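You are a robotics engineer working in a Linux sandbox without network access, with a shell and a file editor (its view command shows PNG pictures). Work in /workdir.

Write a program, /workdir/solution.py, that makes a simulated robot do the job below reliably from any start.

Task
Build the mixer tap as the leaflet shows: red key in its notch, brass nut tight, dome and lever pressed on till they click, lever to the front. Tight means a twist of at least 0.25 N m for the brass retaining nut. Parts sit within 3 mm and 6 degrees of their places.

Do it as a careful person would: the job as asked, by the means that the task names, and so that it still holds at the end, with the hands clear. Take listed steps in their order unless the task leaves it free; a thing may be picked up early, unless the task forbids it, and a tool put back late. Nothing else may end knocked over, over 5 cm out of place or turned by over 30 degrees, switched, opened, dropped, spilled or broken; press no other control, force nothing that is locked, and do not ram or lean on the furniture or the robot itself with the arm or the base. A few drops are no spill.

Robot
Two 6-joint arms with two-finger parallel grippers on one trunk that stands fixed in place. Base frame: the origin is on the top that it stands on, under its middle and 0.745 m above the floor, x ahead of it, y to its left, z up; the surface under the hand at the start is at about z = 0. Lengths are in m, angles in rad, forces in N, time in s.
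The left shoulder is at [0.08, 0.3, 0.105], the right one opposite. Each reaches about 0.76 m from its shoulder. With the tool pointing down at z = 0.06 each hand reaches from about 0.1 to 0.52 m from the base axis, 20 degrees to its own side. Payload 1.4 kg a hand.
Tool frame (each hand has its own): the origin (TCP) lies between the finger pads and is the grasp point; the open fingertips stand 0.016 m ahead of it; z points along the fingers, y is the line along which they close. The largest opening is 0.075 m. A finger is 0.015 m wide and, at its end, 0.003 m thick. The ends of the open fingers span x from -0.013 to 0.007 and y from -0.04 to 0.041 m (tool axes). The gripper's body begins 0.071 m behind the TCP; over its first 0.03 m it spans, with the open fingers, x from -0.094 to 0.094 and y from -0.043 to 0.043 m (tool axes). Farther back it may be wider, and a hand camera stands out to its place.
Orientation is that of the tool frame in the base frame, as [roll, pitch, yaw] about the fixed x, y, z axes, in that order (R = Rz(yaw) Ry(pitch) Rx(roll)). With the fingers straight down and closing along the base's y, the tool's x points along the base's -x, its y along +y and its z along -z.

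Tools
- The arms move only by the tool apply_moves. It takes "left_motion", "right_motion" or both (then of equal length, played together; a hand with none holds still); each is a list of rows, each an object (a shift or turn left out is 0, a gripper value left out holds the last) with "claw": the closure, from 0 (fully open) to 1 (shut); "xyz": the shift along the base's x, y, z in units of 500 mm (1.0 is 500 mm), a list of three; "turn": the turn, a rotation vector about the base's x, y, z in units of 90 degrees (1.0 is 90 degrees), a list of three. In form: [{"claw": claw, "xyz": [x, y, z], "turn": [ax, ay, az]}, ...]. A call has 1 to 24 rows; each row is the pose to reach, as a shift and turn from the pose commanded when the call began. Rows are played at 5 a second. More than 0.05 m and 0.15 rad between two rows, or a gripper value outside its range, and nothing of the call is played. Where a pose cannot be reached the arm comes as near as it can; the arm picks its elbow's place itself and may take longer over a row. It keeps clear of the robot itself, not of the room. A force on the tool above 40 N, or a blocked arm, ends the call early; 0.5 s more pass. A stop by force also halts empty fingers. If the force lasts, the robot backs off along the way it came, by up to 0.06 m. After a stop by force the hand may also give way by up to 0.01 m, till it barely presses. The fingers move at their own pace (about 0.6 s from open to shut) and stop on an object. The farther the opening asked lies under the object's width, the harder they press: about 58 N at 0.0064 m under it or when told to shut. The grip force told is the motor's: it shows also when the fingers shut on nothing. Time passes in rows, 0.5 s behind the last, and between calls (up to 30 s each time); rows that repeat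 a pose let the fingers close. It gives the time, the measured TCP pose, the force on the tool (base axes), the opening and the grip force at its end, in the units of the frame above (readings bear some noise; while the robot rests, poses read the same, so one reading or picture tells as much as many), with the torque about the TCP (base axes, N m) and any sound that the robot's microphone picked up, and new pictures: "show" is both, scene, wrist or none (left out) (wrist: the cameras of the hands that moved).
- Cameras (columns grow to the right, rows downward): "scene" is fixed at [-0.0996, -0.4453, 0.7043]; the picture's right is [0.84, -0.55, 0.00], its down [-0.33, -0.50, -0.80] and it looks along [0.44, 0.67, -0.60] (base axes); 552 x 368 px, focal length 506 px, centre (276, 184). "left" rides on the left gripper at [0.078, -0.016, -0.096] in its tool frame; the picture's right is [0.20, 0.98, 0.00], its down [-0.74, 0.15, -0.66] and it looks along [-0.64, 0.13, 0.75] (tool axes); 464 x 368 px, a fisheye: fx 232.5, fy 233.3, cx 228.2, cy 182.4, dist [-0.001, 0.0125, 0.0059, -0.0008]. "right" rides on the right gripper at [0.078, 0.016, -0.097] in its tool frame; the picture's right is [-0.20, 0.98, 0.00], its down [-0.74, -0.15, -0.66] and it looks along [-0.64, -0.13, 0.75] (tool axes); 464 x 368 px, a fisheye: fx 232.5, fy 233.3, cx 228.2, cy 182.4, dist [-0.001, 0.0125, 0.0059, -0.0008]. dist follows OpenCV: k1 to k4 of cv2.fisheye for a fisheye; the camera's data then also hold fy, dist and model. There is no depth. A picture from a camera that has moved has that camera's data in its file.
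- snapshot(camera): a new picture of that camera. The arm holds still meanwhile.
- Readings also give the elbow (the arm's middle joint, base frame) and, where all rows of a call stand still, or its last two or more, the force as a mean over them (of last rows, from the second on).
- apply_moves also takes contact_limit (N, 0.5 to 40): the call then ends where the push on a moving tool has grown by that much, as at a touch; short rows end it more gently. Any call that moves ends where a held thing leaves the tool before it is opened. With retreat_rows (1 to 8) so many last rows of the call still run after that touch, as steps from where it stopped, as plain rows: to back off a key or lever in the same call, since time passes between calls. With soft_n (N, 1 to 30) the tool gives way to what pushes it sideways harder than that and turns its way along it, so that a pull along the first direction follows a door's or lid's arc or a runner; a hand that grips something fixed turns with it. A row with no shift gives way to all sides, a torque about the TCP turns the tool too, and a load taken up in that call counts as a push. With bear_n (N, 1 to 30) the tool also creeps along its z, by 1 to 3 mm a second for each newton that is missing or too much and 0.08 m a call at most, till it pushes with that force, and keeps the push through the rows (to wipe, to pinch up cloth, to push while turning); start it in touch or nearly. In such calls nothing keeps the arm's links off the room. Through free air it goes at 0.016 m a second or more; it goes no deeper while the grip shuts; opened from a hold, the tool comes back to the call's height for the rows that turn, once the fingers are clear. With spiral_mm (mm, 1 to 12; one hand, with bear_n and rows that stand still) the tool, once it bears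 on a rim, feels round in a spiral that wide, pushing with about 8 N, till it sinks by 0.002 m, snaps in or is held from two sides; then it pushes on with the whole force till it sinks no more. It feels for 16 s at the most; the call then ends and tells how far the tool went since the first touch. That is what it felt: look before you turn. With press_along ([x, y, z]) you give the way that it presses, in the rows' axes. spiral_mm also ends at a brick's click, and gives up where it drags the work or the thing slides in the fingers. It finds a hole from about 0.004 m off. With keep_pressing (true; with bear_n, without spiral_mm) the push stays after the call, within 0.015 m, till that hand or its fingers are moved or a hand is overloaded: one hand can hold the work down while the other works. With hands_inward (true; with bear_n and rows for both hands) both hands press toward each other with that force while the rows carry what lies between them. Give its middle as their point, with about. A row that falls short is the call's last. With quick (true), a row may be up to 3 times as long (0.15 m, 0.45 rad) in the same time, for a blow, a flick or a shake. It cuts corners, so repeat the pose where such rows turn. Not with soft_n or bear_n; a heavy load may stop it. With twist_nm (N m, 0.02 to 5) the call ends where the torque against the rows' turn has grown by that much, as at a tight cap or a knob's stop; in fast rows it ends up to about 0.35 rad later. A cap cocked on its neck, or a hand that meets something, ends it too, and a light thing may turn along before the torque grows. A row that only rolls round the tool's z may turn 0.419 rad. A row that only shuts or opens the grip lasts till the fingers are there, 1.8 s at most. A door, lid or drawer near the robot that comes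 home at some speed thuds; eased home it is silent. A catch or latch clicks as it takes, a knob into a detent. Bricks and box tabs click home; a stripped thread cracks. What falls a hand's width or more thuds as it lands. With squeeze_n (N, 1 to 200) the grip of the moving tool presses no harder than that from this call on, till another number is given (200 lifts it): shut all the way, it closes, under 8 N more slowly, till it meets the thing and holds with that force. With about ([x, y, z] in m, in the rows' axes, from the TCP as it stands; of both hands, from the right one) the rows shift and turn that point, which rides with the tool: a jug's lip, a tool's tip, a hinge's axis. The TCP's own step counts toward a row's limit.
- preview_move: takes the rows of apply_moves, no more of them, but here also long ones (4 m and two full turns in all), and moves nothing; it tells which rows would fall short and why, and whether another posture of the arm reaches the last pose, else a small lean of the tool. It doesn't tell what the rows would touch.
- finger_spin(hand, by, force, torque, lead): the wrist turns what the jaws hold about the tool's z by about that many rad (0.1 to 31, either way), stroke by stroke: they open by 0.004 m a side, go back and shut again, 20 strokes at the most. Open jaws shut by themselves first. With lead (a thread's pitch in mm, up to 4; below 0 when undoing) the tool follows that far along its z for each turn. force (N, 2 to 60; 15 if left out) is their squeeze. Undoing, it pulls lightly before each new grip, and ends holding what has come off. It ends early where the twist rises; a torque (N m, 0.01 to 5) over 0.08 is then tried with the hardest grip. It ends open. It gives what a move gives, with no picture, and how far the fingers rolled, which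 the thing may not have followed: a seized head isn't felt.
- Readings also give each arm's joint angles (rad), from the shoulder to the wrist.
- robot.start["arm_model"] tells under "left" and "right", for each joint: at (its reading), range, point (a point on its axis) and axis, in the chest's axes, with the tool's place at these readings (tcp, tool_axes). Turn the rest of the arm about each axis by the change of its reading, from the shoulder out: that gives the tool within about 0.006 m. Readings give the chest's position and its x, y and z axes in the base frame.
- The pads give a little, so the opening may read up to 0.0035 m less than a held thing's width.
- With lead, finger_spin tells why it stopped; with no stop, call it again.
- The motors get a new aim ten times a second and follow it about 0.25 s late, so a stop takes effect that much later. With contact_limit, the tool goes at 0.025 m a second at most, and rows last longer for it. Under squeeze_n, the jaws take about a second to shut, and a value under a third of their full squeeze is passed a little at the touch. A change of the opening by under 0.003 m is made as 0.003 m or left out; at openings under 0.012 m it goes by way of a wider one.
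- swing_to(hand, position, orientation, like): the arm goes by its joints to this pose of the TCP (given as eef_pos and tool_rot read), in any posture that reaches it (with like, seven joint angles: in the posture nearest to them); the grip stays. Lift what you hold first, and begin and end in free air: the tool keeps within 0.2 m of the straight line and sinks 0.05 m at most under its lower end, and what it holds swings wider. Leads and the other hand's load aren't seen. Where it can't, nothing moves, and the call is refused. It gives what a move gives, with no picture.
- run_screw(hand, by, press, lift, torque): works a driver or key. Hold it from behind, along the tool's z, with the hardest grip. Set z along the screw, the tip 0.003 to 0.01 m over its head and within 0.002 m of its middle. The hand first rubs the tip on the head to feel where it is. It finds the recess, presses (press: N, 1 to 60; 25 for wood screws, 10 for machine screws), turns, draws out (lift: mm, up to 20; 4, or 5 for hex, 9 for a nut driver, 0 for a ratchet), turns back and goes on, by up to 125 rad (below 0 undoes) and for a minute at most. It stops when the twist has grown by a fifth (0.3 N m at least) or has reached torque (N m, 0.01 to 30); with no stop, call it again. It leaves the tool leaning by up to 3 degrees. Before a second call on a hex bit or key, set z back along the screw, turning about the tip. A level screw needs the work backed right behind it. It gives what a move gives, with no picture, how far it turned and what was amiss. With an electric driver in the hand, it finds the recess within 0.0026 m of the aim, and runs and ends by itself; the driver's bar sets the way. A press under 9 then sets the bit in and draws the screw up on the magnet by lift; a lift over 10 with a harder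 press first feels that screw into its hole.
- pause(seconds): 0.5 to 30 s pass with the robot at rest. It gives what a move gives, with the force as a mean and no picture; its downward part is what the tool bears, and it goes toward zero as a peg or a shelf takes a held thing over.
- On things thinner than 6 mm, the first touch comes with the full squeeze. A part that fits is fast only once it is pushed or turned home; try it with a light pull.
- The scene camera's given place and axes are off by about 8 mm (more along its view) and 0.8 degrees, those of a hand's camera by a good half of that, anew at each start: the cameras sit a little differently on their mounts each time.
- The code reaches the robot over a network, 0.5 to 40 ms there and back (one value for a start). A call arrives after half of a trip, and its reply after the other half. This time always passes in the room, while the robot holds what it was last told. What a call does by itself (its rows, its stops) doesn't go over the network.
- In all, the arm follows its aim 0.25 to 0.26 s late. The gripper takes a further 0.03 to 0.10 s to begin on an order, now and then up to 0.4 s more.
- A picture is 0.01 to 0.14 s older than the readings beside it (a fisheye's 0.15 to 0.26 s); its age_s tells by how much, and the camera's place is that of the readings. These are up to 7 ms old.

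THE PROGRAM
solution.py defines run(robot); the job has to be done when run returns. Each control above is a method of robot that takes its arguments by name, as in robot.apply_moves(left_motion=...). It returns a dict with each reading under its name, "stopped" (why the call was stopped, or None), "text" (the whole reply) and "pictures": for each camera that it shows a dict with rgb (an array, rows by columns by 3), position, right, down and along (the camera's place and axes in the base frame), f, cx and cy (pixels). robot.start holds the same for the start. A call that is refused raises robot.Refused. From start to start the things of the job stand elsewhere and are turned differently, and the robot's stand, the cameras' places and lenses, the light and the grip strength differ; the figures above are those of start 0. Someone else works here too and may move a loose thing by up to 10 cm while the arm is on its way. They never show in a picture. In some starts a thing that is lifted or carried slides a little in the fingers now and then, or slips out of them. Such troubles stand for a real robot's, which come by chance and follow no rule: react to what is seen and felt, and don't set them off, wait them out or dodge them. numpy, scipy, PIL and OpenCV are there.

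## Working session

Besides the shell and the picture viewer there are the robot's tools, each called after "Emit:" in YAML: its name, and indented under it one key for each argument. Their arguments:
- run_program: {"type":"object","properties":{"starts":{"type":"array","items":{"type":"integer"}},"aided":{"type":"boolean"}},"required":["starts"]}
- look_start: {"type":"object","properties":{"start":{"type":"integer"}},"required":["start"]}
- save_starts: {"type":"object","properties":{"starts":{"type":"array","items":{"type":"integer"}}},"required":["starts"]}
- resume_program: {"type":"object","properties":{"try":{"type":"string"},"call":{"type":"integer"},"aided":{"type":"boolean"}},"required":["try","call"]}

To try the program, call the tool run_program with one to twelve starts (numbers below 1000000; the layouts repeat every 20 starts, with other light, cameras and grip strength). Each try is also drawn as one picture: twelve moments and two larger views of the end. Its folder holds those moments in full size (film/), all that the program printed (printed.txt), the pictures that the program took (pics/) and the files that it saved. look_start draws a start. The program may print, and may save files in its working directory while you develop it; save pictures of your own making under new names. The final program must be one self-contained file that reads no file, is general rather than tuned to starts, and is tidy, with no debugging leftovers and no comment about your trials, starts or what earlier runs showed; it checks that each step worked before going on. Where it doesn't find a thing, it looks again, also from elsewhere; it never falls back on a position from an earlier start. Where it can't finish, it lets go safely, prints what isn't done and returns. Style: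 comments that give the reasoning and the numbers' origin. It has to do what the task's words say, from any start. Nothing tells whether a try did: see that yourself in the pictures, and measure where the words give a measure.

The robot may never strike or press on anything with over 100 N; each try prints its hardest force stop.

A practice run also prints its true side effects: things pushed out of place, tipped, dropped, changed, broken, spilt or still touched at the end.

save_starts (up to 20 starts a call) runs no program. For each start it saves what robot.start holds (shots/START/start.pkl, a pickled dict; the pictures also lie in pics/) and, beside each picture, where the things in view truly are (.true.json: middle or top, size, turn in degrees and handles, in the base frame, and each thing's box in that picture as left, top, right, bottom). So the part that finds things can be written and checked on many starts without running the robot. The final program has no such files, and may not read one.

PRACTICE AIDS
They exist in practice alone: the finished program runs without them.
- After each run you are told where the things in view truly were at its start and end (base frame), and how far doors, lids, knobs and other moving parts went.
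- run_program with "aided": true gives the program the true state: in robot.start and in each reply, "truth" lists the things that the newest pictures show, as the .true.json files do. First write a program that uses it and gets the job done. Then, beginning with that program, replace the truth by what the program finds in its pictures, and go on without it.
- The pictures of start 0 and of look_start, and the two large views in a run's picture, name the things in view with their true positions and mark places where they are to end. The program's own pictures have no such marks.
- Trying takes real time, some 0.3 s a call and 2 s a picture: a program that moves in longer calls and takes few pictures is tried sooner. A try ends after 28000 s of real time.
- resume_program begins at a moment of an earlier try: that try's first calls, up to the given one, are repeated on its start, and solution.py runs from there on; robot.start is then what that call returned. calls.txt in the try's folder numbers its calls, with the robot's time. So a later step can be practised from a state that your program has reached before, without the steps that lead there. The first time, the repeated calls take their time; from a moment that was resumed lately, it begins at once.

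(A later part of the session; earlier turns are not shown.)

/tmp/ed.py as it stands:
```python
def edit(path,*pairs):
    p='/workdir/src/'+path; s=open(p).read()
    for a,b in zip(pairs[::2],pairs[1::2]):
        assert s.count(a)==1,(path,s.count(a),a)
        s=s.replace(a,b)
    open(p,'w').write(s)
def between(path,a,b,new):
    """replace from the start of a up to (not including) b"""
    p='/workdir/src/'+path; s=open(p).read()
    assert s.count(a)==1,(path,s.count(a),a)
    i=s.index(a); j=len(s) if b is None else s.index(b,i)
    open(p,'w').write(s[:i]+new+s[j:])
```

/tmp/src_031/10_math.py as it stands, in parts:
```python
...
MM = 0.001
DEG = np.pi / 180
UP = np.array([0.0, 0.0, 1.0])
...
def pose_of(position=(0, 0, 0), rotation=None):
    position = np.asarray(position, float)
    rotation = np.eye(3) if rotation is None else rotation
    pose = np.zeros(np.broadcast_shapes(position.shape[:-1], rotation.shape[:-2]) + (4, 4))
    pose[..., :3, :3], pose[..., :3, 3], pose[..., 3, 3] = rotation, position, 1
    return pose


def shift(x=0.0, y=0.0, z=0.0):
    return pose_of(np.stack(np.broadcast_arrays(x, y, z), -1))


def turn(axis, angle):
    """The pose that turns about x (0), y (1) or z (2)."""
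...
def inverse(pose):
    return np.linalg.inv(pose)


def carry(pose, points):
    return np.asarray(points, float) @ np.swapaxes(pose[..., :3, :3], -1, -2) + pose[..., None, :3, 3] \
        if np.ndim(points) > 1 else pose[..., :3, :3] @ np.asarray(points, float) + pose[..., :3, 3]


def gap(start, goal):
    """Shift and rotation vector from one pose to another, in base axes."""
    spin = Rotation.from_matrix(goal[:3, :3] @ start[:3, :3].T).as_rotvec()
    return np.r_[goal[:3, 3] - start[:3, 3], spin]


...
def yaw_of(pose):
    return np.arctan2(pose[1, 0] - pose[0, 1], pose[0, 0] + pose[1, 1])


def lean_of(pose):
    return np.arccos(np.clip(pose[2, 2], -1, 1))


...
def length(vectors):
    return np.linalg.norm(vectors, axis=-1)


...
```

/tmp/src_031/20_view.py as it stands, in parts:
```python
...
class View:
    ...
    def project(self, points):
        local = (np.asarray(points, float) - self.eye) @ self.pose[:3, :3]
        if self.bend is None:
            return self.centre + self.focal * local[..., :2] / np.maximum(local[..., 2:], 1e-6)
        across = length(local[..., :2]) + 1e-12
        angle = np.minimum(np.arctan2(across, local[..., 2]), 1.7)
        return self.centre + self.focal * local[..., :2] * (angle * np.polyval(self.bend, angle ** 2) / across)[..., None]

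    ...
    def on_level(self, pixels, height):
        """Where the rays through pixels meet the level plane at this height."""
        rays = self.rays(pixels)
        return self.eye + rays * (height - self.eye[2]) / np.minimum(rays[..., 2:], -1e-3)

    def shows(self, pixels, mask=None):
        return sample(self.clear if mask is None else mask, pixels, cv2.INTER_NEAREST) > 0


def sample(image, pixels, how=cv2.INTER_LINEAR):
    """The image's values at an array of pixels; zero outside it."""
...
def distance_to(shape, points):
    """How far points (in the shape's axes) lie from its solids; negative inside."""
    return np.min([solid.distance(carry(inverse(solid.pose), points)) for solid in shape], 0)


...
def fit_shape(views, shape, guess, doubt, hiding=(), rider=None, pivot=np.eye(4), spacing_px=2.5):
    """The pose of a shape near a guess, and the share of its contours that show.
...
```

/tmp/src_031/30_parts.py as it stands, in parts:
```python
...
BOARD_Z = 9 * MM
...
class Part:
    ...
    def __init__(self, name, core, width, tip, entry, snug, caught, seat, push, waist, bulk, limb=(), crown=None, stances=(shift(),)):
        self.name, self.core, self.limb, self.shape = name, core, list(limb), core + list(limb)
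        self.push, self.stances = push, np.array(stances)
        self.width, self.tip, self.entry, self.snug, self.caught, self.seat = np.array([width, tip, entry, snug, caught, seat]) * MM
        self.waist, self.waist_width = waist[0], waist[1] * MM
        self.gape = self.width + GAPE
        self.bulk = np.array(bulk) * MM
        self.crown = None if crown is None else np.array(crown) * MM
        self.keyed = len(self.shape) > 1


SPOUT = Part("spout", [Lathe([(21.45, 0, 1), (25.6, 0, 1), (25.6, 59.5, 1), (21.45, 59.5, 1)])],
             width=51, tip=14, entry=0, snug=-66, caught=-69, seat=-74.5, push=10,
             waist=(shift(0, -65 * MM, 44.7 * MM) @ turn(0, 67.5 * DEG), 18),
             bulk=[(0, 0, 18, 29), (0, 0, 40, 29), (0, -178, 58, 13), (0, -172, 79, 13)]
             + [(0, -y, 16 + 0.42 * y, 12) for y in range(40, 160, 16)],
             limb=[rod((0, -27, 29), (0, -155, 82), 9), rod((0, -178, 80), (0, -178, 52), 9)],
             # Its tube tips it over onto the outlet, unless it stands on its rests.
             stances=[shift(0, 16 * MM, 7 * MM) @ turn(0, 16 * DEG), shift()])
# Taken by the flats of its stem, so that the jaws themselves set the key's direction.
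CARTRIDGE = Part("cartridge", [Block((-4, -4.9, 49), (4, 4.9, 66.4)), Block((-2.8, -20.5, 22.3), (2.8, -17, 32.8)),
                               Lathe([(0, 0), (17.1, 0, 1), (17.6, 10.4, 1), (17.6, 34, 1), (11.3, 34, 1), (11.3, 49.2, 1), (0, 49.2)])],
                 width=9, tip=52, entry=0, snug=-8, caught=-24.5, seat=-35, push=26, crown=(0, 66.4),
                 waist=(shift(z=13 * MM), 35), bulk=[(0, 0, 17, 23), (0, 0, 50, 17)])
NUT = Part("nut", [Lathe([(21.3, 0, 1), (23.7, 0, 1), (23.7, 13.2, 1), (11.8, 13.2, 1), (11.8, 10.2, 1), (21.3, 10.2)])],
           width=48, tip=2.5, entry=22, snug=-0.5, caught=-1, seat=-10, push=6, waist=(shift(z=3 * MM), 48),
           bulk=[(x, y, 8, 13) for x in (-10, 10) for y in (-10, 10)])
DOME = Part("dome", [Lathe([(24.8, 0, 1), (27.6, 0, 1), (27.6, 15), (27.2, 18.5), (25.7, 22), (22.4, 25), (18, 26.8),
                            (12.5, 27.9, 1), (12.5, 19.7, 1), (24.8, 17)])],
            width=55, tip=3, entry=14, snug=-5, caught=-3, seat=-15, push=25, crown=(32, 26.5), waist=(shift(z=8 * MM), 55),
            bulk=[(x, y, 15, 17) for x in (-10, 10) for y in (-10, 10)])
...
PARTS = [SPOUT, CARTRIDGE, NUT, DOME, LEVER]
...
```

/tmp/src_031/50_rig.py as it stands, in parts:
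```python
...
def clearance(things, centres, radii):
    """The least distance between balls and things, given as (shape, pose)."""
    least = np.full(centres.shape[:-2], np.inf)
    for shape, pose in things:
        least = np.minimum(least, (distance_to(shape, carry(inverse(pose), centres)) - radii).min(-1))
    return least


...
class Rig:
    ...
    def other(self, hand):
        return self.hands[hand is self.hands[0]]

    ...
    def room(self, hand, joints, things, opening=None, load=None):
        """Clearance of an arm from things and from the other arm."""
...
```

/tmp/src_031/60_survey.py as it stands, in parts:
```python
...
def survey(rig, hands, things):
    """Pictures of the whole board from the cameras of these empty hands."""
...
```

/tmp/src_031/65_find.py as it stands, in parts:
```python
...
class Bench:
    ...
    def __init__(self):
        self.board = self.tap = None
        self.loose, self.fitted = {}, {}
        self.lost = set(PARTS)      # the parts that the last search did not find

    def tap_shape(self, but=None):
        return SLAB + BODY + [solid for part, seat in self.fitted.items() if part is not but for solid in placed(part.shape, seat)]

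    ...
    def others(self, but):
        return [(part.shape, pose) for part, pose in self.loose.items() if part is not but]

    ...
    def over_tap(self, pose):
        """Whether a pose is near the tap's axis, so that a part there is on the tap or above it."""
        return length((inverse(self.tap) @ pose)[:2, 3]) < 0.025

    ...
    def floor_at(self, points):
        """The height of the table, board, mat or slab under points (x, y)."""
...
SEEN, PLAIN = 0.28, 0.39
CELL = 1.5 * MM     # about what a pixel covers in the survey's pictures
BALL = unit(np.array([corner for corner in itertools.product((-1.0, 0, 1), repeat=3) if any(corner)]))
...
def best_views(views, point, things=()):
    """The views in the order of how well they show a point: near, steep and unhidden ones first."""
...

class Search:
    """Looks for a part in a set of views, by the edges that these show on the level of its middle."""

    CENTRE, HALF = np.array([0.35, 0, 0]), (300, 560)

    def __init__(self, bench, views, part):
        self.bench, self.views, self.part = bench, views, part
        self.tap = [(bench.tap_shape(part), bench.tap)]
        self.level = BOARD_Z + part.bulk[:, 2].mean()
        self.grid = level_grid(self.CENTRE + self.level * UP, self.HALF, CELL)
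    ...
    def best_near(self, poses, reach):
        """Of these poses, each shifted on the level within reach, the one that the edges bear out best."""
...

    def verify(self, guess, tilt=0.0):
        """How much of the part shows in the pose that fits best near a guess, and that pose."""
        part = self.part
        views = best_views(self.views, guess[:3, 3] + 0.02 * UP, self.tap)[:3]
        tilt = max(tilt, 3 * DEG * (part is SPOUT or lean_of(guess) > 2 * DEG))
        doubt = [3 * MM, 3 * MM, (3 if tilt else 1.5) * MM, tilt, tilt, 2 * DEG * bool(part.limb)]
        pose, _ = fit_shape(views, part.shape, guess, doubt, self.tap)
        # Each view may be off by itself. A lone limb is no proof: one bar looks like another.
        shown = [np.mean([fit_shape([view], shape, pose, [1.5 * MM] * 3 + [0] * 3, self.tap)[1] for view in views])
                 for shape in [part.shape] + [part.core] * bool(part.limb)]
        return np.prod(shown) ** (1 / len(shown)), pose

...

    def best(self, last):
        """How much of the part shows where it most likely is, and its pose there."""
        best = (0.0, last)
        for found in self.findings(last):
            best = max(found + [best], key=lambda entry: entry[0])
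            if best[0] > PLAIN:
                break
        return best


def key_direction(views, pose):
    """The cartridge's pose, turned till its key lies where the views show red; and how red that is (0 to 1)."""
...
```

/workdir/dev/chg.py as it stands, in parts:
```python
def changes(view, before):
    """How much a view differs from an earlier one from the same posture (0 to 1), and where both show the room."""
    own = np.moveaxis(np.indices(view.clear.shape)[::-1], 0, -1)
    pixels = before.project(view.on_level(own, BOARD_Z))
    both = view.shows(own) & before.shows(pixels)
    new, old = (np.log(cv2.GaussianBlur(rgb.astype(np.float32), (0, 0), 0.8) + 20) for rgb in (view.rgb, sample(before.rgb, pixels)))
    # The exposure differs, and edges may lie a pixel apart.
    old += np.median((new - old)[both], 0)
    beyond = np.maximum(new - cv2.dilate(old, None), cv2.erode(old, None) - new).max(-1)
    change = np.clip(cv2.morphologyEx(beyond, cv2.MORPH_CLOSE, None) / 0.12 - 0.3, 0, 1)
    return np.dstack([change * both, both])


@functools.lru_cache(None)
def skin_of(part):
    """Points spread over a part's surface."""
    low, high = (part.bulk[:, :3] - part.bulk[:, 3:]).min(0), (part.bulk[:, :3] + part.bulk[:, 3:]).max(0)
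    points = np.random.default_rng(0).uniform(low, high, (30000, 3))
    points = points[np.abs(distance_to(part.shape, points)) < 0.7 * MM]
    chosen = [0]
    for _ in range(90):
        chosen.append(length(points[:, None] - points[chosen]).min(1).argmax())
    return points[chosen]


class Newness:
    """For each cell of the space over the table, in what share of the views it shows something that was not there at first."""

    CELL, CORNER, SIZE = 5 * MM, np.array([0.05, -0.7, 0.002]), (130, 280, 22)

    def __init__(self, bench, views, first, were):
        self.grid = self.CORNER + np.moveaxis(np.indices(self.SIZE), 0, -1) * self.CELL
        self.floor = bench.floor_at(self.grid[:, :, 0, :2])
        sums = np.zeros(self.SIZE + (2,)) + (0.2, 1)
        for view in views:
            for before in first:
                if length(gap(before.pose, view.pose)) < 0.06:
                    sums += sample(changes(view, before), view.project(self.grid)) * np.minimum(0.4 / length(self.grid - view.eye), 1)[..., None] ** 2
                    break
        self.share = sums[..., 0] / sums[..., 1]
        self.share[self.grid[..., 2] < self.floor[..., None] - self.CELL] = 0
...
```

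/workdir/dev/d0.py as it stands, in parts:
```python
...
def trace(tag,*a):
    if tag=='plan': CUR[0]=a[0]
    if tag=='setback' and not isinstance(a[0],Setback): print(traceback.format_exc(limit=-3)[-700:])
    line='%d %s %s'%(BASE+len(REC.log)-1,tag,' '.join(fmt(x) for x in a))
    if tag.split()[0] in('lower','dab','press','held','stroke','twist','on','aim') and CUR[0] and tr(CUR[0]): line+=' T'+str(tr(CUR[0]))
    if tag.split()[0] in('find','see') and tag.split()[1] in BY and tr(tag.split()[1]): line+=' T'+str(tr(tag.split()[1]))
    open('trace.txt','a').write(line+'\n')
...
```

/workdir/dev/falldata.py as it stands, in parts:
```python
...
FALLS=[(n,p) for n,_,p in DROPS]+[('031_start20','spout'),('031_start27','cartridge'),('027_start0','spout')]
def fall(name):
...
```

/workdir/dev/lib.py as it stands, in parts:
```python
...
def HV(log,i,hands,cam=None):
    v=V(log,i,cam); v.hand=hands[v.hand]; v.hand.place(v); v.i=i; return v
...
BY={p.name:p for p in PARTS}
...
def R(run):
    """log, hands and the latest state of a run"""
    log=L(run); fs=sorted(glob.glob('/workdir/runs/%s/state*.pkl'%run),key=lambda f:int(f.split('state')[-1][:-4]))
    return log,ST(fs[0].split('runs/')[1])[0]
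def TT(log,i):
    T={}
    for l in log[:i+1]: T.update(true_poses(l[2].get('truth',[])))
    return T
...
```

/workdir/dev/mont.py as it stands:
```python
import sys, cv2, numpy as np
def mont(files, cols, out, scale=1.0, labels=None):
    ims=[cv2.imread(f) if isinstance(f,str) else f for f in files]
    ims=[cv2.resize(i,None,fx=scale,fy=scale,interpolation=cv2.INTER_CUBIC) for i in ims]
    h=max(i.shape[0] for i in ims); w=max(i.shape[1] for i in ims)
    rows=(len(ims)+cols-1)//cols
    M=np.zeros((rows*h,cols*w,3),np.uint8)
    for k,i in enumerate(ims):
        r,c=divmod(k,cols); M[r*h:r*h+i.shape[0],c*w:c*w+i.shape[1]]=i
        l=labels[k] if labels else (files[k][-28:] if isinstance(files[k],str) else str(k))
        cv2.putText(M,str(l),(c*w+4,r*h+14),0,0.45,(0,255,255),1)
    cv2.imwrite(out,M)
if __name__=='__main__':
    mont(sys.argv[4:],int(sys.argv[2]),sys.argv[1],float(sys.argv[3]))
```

```bash
cd /workdir; cat > /tmp/e.py <<'E'
exec(open('/workdir/dev/ed.py').read())
edit('30_parts.py','''        self.keyed = len(self.shape) > 1
''','''        self.keyed = len(self.shape) > 1

    @functools.cached_property
    def skin(self):
        """Points spread evenly over its surface."""
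        centres, radii = self.bulk[:, :3], self.bulk[:, 3:]
        points = np.random.default_rng(0).uniform((centres - radii).min(0), (centres + radii).max(0), (30000, 3))
        points = points[np.abs(distance_to(self.shape, points)) < 0.7 * MM]
        chosen = [0]
        for _ in range(90):
            chosen.append(length(points[:, None] - points[chosen]).min(1).argmax())
        return points[chosen]

    @property
    def middle(self):
        return pose_of((self.skin.min(0) + self.skin.max(0)) / 2 * [0, bool(self.limb), 1])

    def tumbled_doubt(self, slide, tilt):
        """Doubts about its middle when it may lie any way: a limb's far end is no less sure than the rest."""
        swing = min(tilt, slide / length(self.skin - self.middle[:3, 3]).max())
        return [slide] * 3 + ([swing, tilt, swing] if self.limb else [tilt, tilt, 0])
''')
edit('65_find.py','''        self.lost = set(PARTS)      # the parts that the last search did not find
''','''        self.lost = set(PARTS)      # the parts that the last search did not find
        self.dropped = set()        # and those that have left a hand, and may lie any way up
        self.first_views, self.first_places = [], []
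''','''class Search:
''','''def changes(view, before):
    """How much a view differs from an earlier one from the same posture (0 to 1), and where both show the room."""
    own = np.moveaxis(np.indices(view.clear.shape)[::-1], 0, -1)
    pixels = before.project(view.on_level(own, BOARD_Z))
    both = view.shows(own) & before.shows(pixels)
    new, old = (np.log(cv2.GaussianBlur(rgb.astype(np.float32), (0, 0), 0.8) + 20) for rgb in (view.rgb, sample(before.rgb, pixels)))
    # The exposure differs, edges may lie a pixel apart, and grain makes up to 4 per cent.
    old += np.median((new - old)[both], 0)
    beyond = np.maximum(new - cv2.dilate(old, None), cv2.erode(old, None) - new).max(-1)
    return np.dstack([np.clip((cv2.morphologyEx(beyond, cv2.MORPH_CLOSE, None) - 0.04) / 0.12, 0, 1) * both, both])


class Newness:
    """For each cell of the space over the table, the share of the views that show something new in it."""

    CELL, CORNER, SIZE = 5 * MM, np.array([0.05, -0.7, 0.002]), (130, 280, 22)

    def __init__(self, bench, views):
        self.grid = self.CORNER + np.moveaxis(np.indices(self.SIZE), 0, -1) * self.CELL
        self.floor = bench.floor_at(self.grid[:, :, 0, :2])
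        sums = np.zeros(self.SIZE + (2,)) + (0.2, 1)
        for view in views:
            for before in [before for before in bench.first_views if length(gap(before.pose, view.pose)) < 0.06][:1]:
                nearness = np.minimum(0.4 / length(self.grid - view.eye), 1)
                sums += sample(changes(view, before), view.project(self.grid)) * nearness[..., None] ** 2
        self.share = sums[..., 0] / sums[..., 1] * (self.grid[..., 2] > self.floor[..., None] - self.CELL)
        # Where a part was at first has changed anyhow, and where one is now there is no room.
        self.discount(bench.first_places, 6 * MM, 0.7)
        self.discount([(bench.tap_shape(), bench.tap)] + bench.others(None), 0, 0)

    def discount(self, things, margin, factor):
        some = self.share > 0.2
        self.share[some] *= np.where(clearance(things, self.grid[some][:, None], 0) < margin, factor, 1)

    def rest(self, part, poses):
        """These poses, let down till the part touches the floor, and how likely each is."""
        def cells(points):
            return np.moveaxis(np.clip(np.rint((points - self.CORNER) / self.CELL), 0, np.array(self.SIZE) - 1).astype(int), -1, 0)

        points = carry(poses, part.skin)
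        heights = points[..., 2] - self.floor[tuple(cells(points)[:2])]
        poses = shift(z=-heights.min(1)) @ poses
        # Things come to lie low: 10 mm more cost as much as 3 per cent less newness.
        return poses, self.share[tuple(cells(carry(poses, part.skin)))].mean(1) - 3 * (heights.mean(1) - heights.min(1))

    def guesses(self, part, rng):
        """Poses that fill new space, the likeliest first, and how likely each is: random ones, bettered step by step."""
        weights, found = self.share.ravel() ** 6, []
        for _ in range(5):
            spots = self.grid.reshape(-1, 3)[rng.choice(len(weights), 10000, p=weights / weights.sum())]
            turned = pose_of(spots, Rotation.random(len(spots), rng).as_matrix())
            poses, scores = self.rest(part, turned @ pose_of(-rng.choice(part.skin, len(spots))))
            found.append(poses[np.argsort(-scores)[:200]])
        poses, scores = self.rest(part, np.vstack(found))
        for step in np.geomspace(8 * MM, 2 * MM, 60):
            slides, tilts = rng.normal(size=(2, len(poses), 3)) * step
            nudges = pose_of(slides, Rotation.from_rotvec(tilts / length(part.skin - part.middle[:3, 3]).max()).as_matrix())
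            trials, new = self.rest(part, poses @ part.middle @ nudges @ inverse(part.middle))
            poses[new > scores], scores = trials[new > scores], np.maximum(new, scores)
        return poses[np.argsort(-scores)], -np.sort(-scores)


def distinct(part, poses, apart, count):
    """The indices of the first so many poses that lie apart from each other."""
    places, kept = carry(poses, np.array([0 * UP, 0.03 * UP, part.middle[:3, 3] * 2])), []
    for k, place in enumerate(places):
        if len(kept) < count and (length(places[kept] - place).max(-1) > apart).all():
            kept.append(k)
    return kept


class Search:
''')
between('65_find.py','    def verify(self, guess, tilt=0.0):','    def best(self, last):','''    def verify(self, guess, tilt=0.0, tumbled=False):
        """How much of the part shows in the pose that fits best near a guess, and that pose."""
        part, pivot = self.part, shift()
        views = best_views(self.views, guess[:3, 3] + 0.02 * UP, self.tap)[:3]
        tilt = max(tilt, 3 * DEG * (part is SPOUT or lean_of(guess) > 2 * DEG))
        doubt = [3 * MM, 3 * MM, (3 if tilt else 1.5) * MM, tilt, tilt, 2 * DEG * bool(part.limb)]
        if tumbled or lean_of(guess) > FALLEN:
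            doubt, pivot = part.tumbled_doubt(3.5 * MM, 6 * DEG), part.middle
        pose, _ = fit_shape(views, part.shape, guess, doubt, self.tap, pivot=pivot)
        # Each view may be off by itself. A lone limb is no proof: one bar looks like another.
        shown = [np.mean([fit_shape([view], shape, pose, [1.5 * MM] * 3 + [0] * 3, self.tap)[1] for view in views])
                 for shape in [part.shape] + [part.core] * bool(part.limb)]
        return np.prod(shown) ** (1 / len(shown)), pose

    def standing(self):
        for stance in self.part.stances:
            yield [self.verify(guess) for guess in self.guesses(stance)]

    def tumbled(self):
        """The part in any pose, in the three largest patches of what has changed since the first survey."""
        part, rng = self.part, np.random.default_rng(0)
        newness = Newness(self.bench, self.views) if self.bench.first_views else None
        for _ in range(3 * bool(newness)):
            poses, scores = newness.guesses(part, rng)
            some = distinct(part, poses, 4 * MM, 300)
            edges, near = map(np.array, zip(*(self.best_near(pose[None], 4) for pose in poses[some])))
            near = near[np.argsort(-edges - 2 * scores[some])]
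            found = [self.verify(guess, tumbled=True) for guess in near[distinct(part, near, 8 * MM, 14)]]
            # What seems to stand nearly upright is more likely to stand quite so.
            support, pose = max(found, key=lambda entry: entry[0])
            level = self.verify(pose_of(pose[:3, 3]) @ turn(2, yaw_of(pose)))
            yield [level] if lean_of(pose) < 8 * DEG and level[0] > support - 0.04 else found
            newness.discount([(part.shape, poses[0])], 0.02, 0.3)

    def findings(self, last):
        """Lists of what verify gives: where the part was last, then in the places that are less and less likely."""
        bench, part = self.bench, self.part
        if last is not None:
            yield [self.verify(last)]
        if last is not None and bench.over_tap(last):
            spin = turn(2, yaw_of(inverse(bench.tap) @ last))
            yield [self.verify(bench.tap @ shift(z=height) @ spin, tilt) for tilt in (DEG, 6 * DEG)
                   for height in np.arange(part.seat, part.entry + 7 * MM, 7 * MM)]
        for search in (self.tumbled, self.standing) if part in bench.dropped else (self.standing, self.tumbled):
            yield from search()

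''')
edit('65_find.py','''CELL = 1.5 * MM ''','''FALLEN = 40 * DEG   # a part that leans more is out of reach of its usual grasps
CELL = 1.5 * MM ''')
E
python3 /tmp/e.py; cat > dev/tfall.py <<'E'
exec(open('/workdir/dev/lib.py').read()); exec(open('/workdir/dev/falldata.py').read())
MID={'spout':(0,-.081,.0455),'lever':(0,-.0405,.0158),'cartridge':(0,-.0015,.0337),'nut':(0,0,.007),'dome':(0,0,.0142)}
def err(pn,pose,t): return length(carry(pose,MID[pn])-t['centre'])/MM, np.degrees(lean_of(pose))-t['tilt']
out={}
for name,pn in sorted(FALLS,key=lambda d:d[1])[int(sys.argv[1])::2]:
    hands,bench,views,before,old,t=fall(name); part=BY[pn]
    if t is None: continue
    bench.first_views=before; bench.first_places=[(p.shape,q) for p,q in old.items()]; bench.dropped={part}
    t0=time.time(); s,pose=Search(bench,views,part).best(None); e=err(pn,pose,t); t1=time.time()
    red=0
    if part is CARTRIDGE: red,pose=key_direction(views,pose)
    out[name]=pose
    print('%-9s %-16s tilt %3d  best %.2f err %s %s red %.2f (%.0f s)'%(pn,name,t['tilt'],s,np.round(e),'ok ' if e[0]<6 and abs(e[1])<10 else 'BAD',red,t1-t0),flush=True)
pickle.dump(out,open('/workdir/dev/cache/fallen%s.pkl'%sys.argv[1],'wb'))
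E
export OMP_NUM_THREADS=1; python3 dev/tfall.py 0 > /tmp/o0 2>&1 & python3 dev/tfall.py 1 > /tmp/o1 2>&1; wait; cat /tmp/o0 /tmp/o1 | sort
```

```text
cartridge 029_start0_88    tilt  69  best 0.52 err [3. 1.] ok  red 0.14 (9 s)
cartridge 029_start10_76   tilt  90  best 0.66 err [ 4. -1.] ok  red 0.35 (7 s)
cartridge 029_start13_80   tilt  91  best 0.59 err [ 3. -2.] ok  red 0.00 (7 s)
cartridge 029_start14_89   tilt  90  best 0.57 err [ 4. -3.] ok  red 0.09 (6 s)
cartridge 029_start15_78   tilt  94  best 0.46 err [ 3. -1.] ok  red 0.00 (6 s)
cartridge 029_start16_78   tilt  90  best 0.54 err [ 3. -1.] ok  red 0.00 (6 s)
cartridge 029_start17_77   tilt  93  best 0.53 err [2. 0.] ok  red 0.08 (7 s)
cartridge 029_start2_68    tilt   0  best 0.61 err [5. 0.] ok  red 1.47 (8 s)
cartridge 029_start4_76    tilt  90  best 0.63 err [ 2. -2.] ok  red 1.20 (7 s)
cartridge 029_start7_80    tilt   0  best 0.61 err [5. 2.] ok  red 1.76 (8 s)
cartridge 031_start27      tilt  90  best 0.60 err [ 4. -4.] ok  red 1.35 (7 s)
dome      029_start0_189   tilt   2  best 0.36 err [ 4. -2.] ok  red 0.00 (14 s)
dome      029_start10_135  tilt   0  best 0.42 err [  7. 172.] BAD red 0.00 (8 s)
dome      029_start13_181  tilt 180  best 0.51 err [ 4. -8.] ok  red 0.00 (5 s)
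dome      029_start14_186  tilt 180  best 0.45 err [ 4. -1.] ok  red 0.00 (6 s)
dome      029_start15_172  tilt 142  best 0.31 err [ 35. -78.] BAD red 0.00 (14 s)
dome      029_start16_171  tilt 161  best 0.40 err [ 1. -2.] ok  red 0.00 (5 s)
dome      029_start17_167  tilt 178  best 0.52 err [   6. -168.] BAD red 0.00 (4 s)
dome      029_start2_159   tilt   0  best 0.62 err [2. 0.] ok  red 0.00 (7 s)
dome      029_start4_170   tilt   0  best 0.57 err [2. 0.] ok  red 0.00 (5 s)
dome      029_start7_172   tilt   0  best 0.49 err [3. 0.] ok  red 0.00 (6 s)
lever     029_start0_138   tilt 177  best 0.52 err [ 3. -1.] ok  red 0.00 (20 s)
lever     029_start13_128  tilt 177  best 0.59 err [ 2. -1.] ok  red 0.00 (13 s)
lever     029_start14_138  tilt  23  best 0.48 err [ 2. -1.] ok  red 0.00 (11 s)
lever     029_start15_126  tilt  10  best 0.49 err [ 2. -5.] ok  red 0.00 (12 s)
lever     029_start16_125  tilt  18  best 0.45 err [ 3. -0.] ok  red 0.00 (12 s)
lever     029_start17_122  tilt   0  best 0.46 err [2. 0.] ok  red 0.00 (12 s)
lever     029_start2_113   tilt   0  best 0.55 err [2. 0.] ok  red 0.00 (13 s)
lever     029_start4_122   tilt   0  best 0.40 err [ 15. 161.] BAD red 0.00 (11 s)
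lever     029_start7_126   tilt   0  best 0.51 err [3. 0.] ok  red 0.00 (12 s)
nut       029_start0_227   tilt   0  best 0.70 err [3. 0.] ok  red 0.00 (7 s)
nut       029_start10_183  tilt   6  best 0.52 err [ 7. 24.] BAD red 0.00 (6 s)
nut       029_start13_227  tilt   0  best 0.79 err [3. 0.] ok  red 0.00 (5 s)
nut       029_start14_229  tilt   0  best 0.68 err [2. 0.] ok  red 0.00 (7 s)
nut       029_start15_216  tilt   0  best 0.75 err [2. 0.] ok  red 0.00 (5 s)
nut       029_start16_222  tilt 180  best 0.54 err [ 1. -5.] ok  red 0.00 (6 s)
nut       029_start17_211  tilt   0  best 0.68 err [2. 0.] ok  red 0.00 (6 s)
nut       029_start2_216   tilt 180  best 0.57 err [   8. -180.] BAD red 0.00 (7 s)
nut       029_start4_214   tilt   0  best 0.79 err [3. 0.] ok  red 0.00 (5 s)
nut       029_start7_223   tilt   0  best 0.80 err [3. 0.] ok  red 0.00 (6 s)
spout     027_start0       tilt  90  best 0.45 err [4. 2.] ok  red 0.00 (10 s)
spout     029_start0_274   tilt   0  best 0.41 err [3. 2.] ok  red 0.00 (53 s)
spout     029_start10_229  tilt  16  best 0.41 err [11.  6.] BAD red 0.00 (9 s)
spout     029_start13_275  tilt  90  best 0.52 err [ 6. -0.] BAD red 0.00 (10 s)
spout     029_start14_273  tilt  90  best 0.48 err [ 4. -1.] ok  red 0.00 (8 s)
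spout     029_start15_264  tilt  16  best 0.52 err [ 5. -0.] ok  red 0.00 (9 s)
spout     029_start16_274  tilt  91  best 0.49 err [ 4. -2.] ok  red 0.00 (8 s)
spout     029_start17_254  tilt  19  best 0.48 err [ 3. -0.] ok  red 0.00 (9 s)
spout     029_start2_262   tilt  17  best 0.50 err [2. 1.] ok  red 0.00 (11 s)
spout     029_start4_262   tilt  92  best 0.52 err [2. 1.] ok  red 0.00 (10 s)
spout     029_start7_271   tilt  90  best 0.57 err [5. 0.] ok  red 0.00 (12 s)
spout     031_start20      tilt  90  best 0.52 err [4. 3.] ok  red 0.00 (7 s)
```

```bash
cd /workdir; cat > /tmp/l.py <<'E'
exec(open('/workdir/dev/lib.py').read())
for s in list(range(21,32))[int(sys.argv[1])::2]:
    run='031_start%d'%s; log,hands=R(run)
    tl=[l.split() for l in open('/workdir/runs/%s/trace.txt'%run)]
    for pn in('nut','dome','lever'):
        see=[int(l[0]) for l in tl if l[1:3]==['see',pn]]
        if len(see)<3: continue
        part=BY[pn]; i=see[-3]; T=TT(log,i)[pn]; v=HV(log,i,hands)
        up,su=fit_shape([v],part.shape,T,[4*MM,4*MM,2*MM,0,0,2*DEG*part.keyed])
        up2,su2=fit_shape([v],part.shape,up,part.tumbled_doubt(3*MM,4*DEG),pivot=part.middle)
        fl=up@part.middle@turn(1,np.pi)@inverse(part.middle)
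        sf=max(fit_shape([v],part.shape,fl@turn(0,a*DEG),part.tumbled_doubt(3*MM,4*DEG),pivot=part.middle)[1] for a in((0,) if pn!='lever' else(0,-5,5)))
        print(pn,s,'up %.2f %.2f (tilt %.0f) flipped %.2f'%(su,su2,np.degrees(lean_of(up2)),sf),flush=True)
E
export OMP_NUM_THREADS=1; python3 /tmp/l.py 0 > /tmp/o0 2>&1 & python3 /tmp/l.py 1 > /tmp/o1 2>&1; wait; cat /tmp/o0 /tmp/o1 | sort
```

```text
dome 21 up 0.51 0.53 (tilt 1) flipped 0.34
dome 22 up 0.50 0.54 (tilt 2) flipped 0.35
dome 23 up 0.60 0.62 (tilt 1) flipped 0.39
dome 24 up 0.47 0.48 (tilt 0) flipped 0.35
dome 25 up 0.54 0.60 (tilt 1) flipped 0.38
dome 26 up 0.52 0.55 (tilt 1) flipped 0.38
dome 28 up 0.40 0.44 (tilt 2) flipped 0.35
dome 29 up 0.47 0.53 (tilt 2) flipped 0.35
dome 30 up 0.51 0.52 (tilt 1) flipped 0.35
dome 31 up 0.47 0.53 (tilt 1) flipped 0.34
lever 21 up 0.35 0.38 (tilt 8) flipped 0.47
lever 22 up 0.62 0.68 (tilt 5) flipped 0.55
lever 23 up 0.48 0.52 (tilt 3) flipped 0.40
lever 24 up 0.53 0.52 (tilt 1) flipped 0.40
lever 25 up 0.66 0.67 (tilt 1) flipped 0.58
lever 26 up 0.57 0.62 (tilt 2) flipped 0.50
lever 28 up 0.47 0.56 (tilt 3) flipped 0.57
lever 29 up 0.48 0.49 (tilt 2) flipped 0.46
lever 30 up 0.57 0.59 (tilt 2) flipped 0.48
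lever 31 up 0.58 0.61 (tilt 1) flipped 0.52
nut 21 up 0.77 0.78 (tilt 1) flipped 0.40
nut 22 up 0.74 0.74 (tilt 0) flipped 0.40
nut 23 up 0.83 0.85 (tilt 0) flipped 0.46
nut 24 up 0.71 0.72 (tilt 0) flipped 0.36
nut 25 up 0.78 0.80 (tilt 1) flipped 0.44
nut 26 up 0.66 0.66 (tilt 1) flipped 0.39
nut 28 up 0.66 0.67 (tilt 1) flipped 0.37
nut 29 up 0.70 0.72 (tilt 1) flipped 0.36
nut 30 up 0.72 0.73 (tilt 0) flipped 0.39
nut 31 up 0.73 0.74 (tilt 1) flipped 0.40
```

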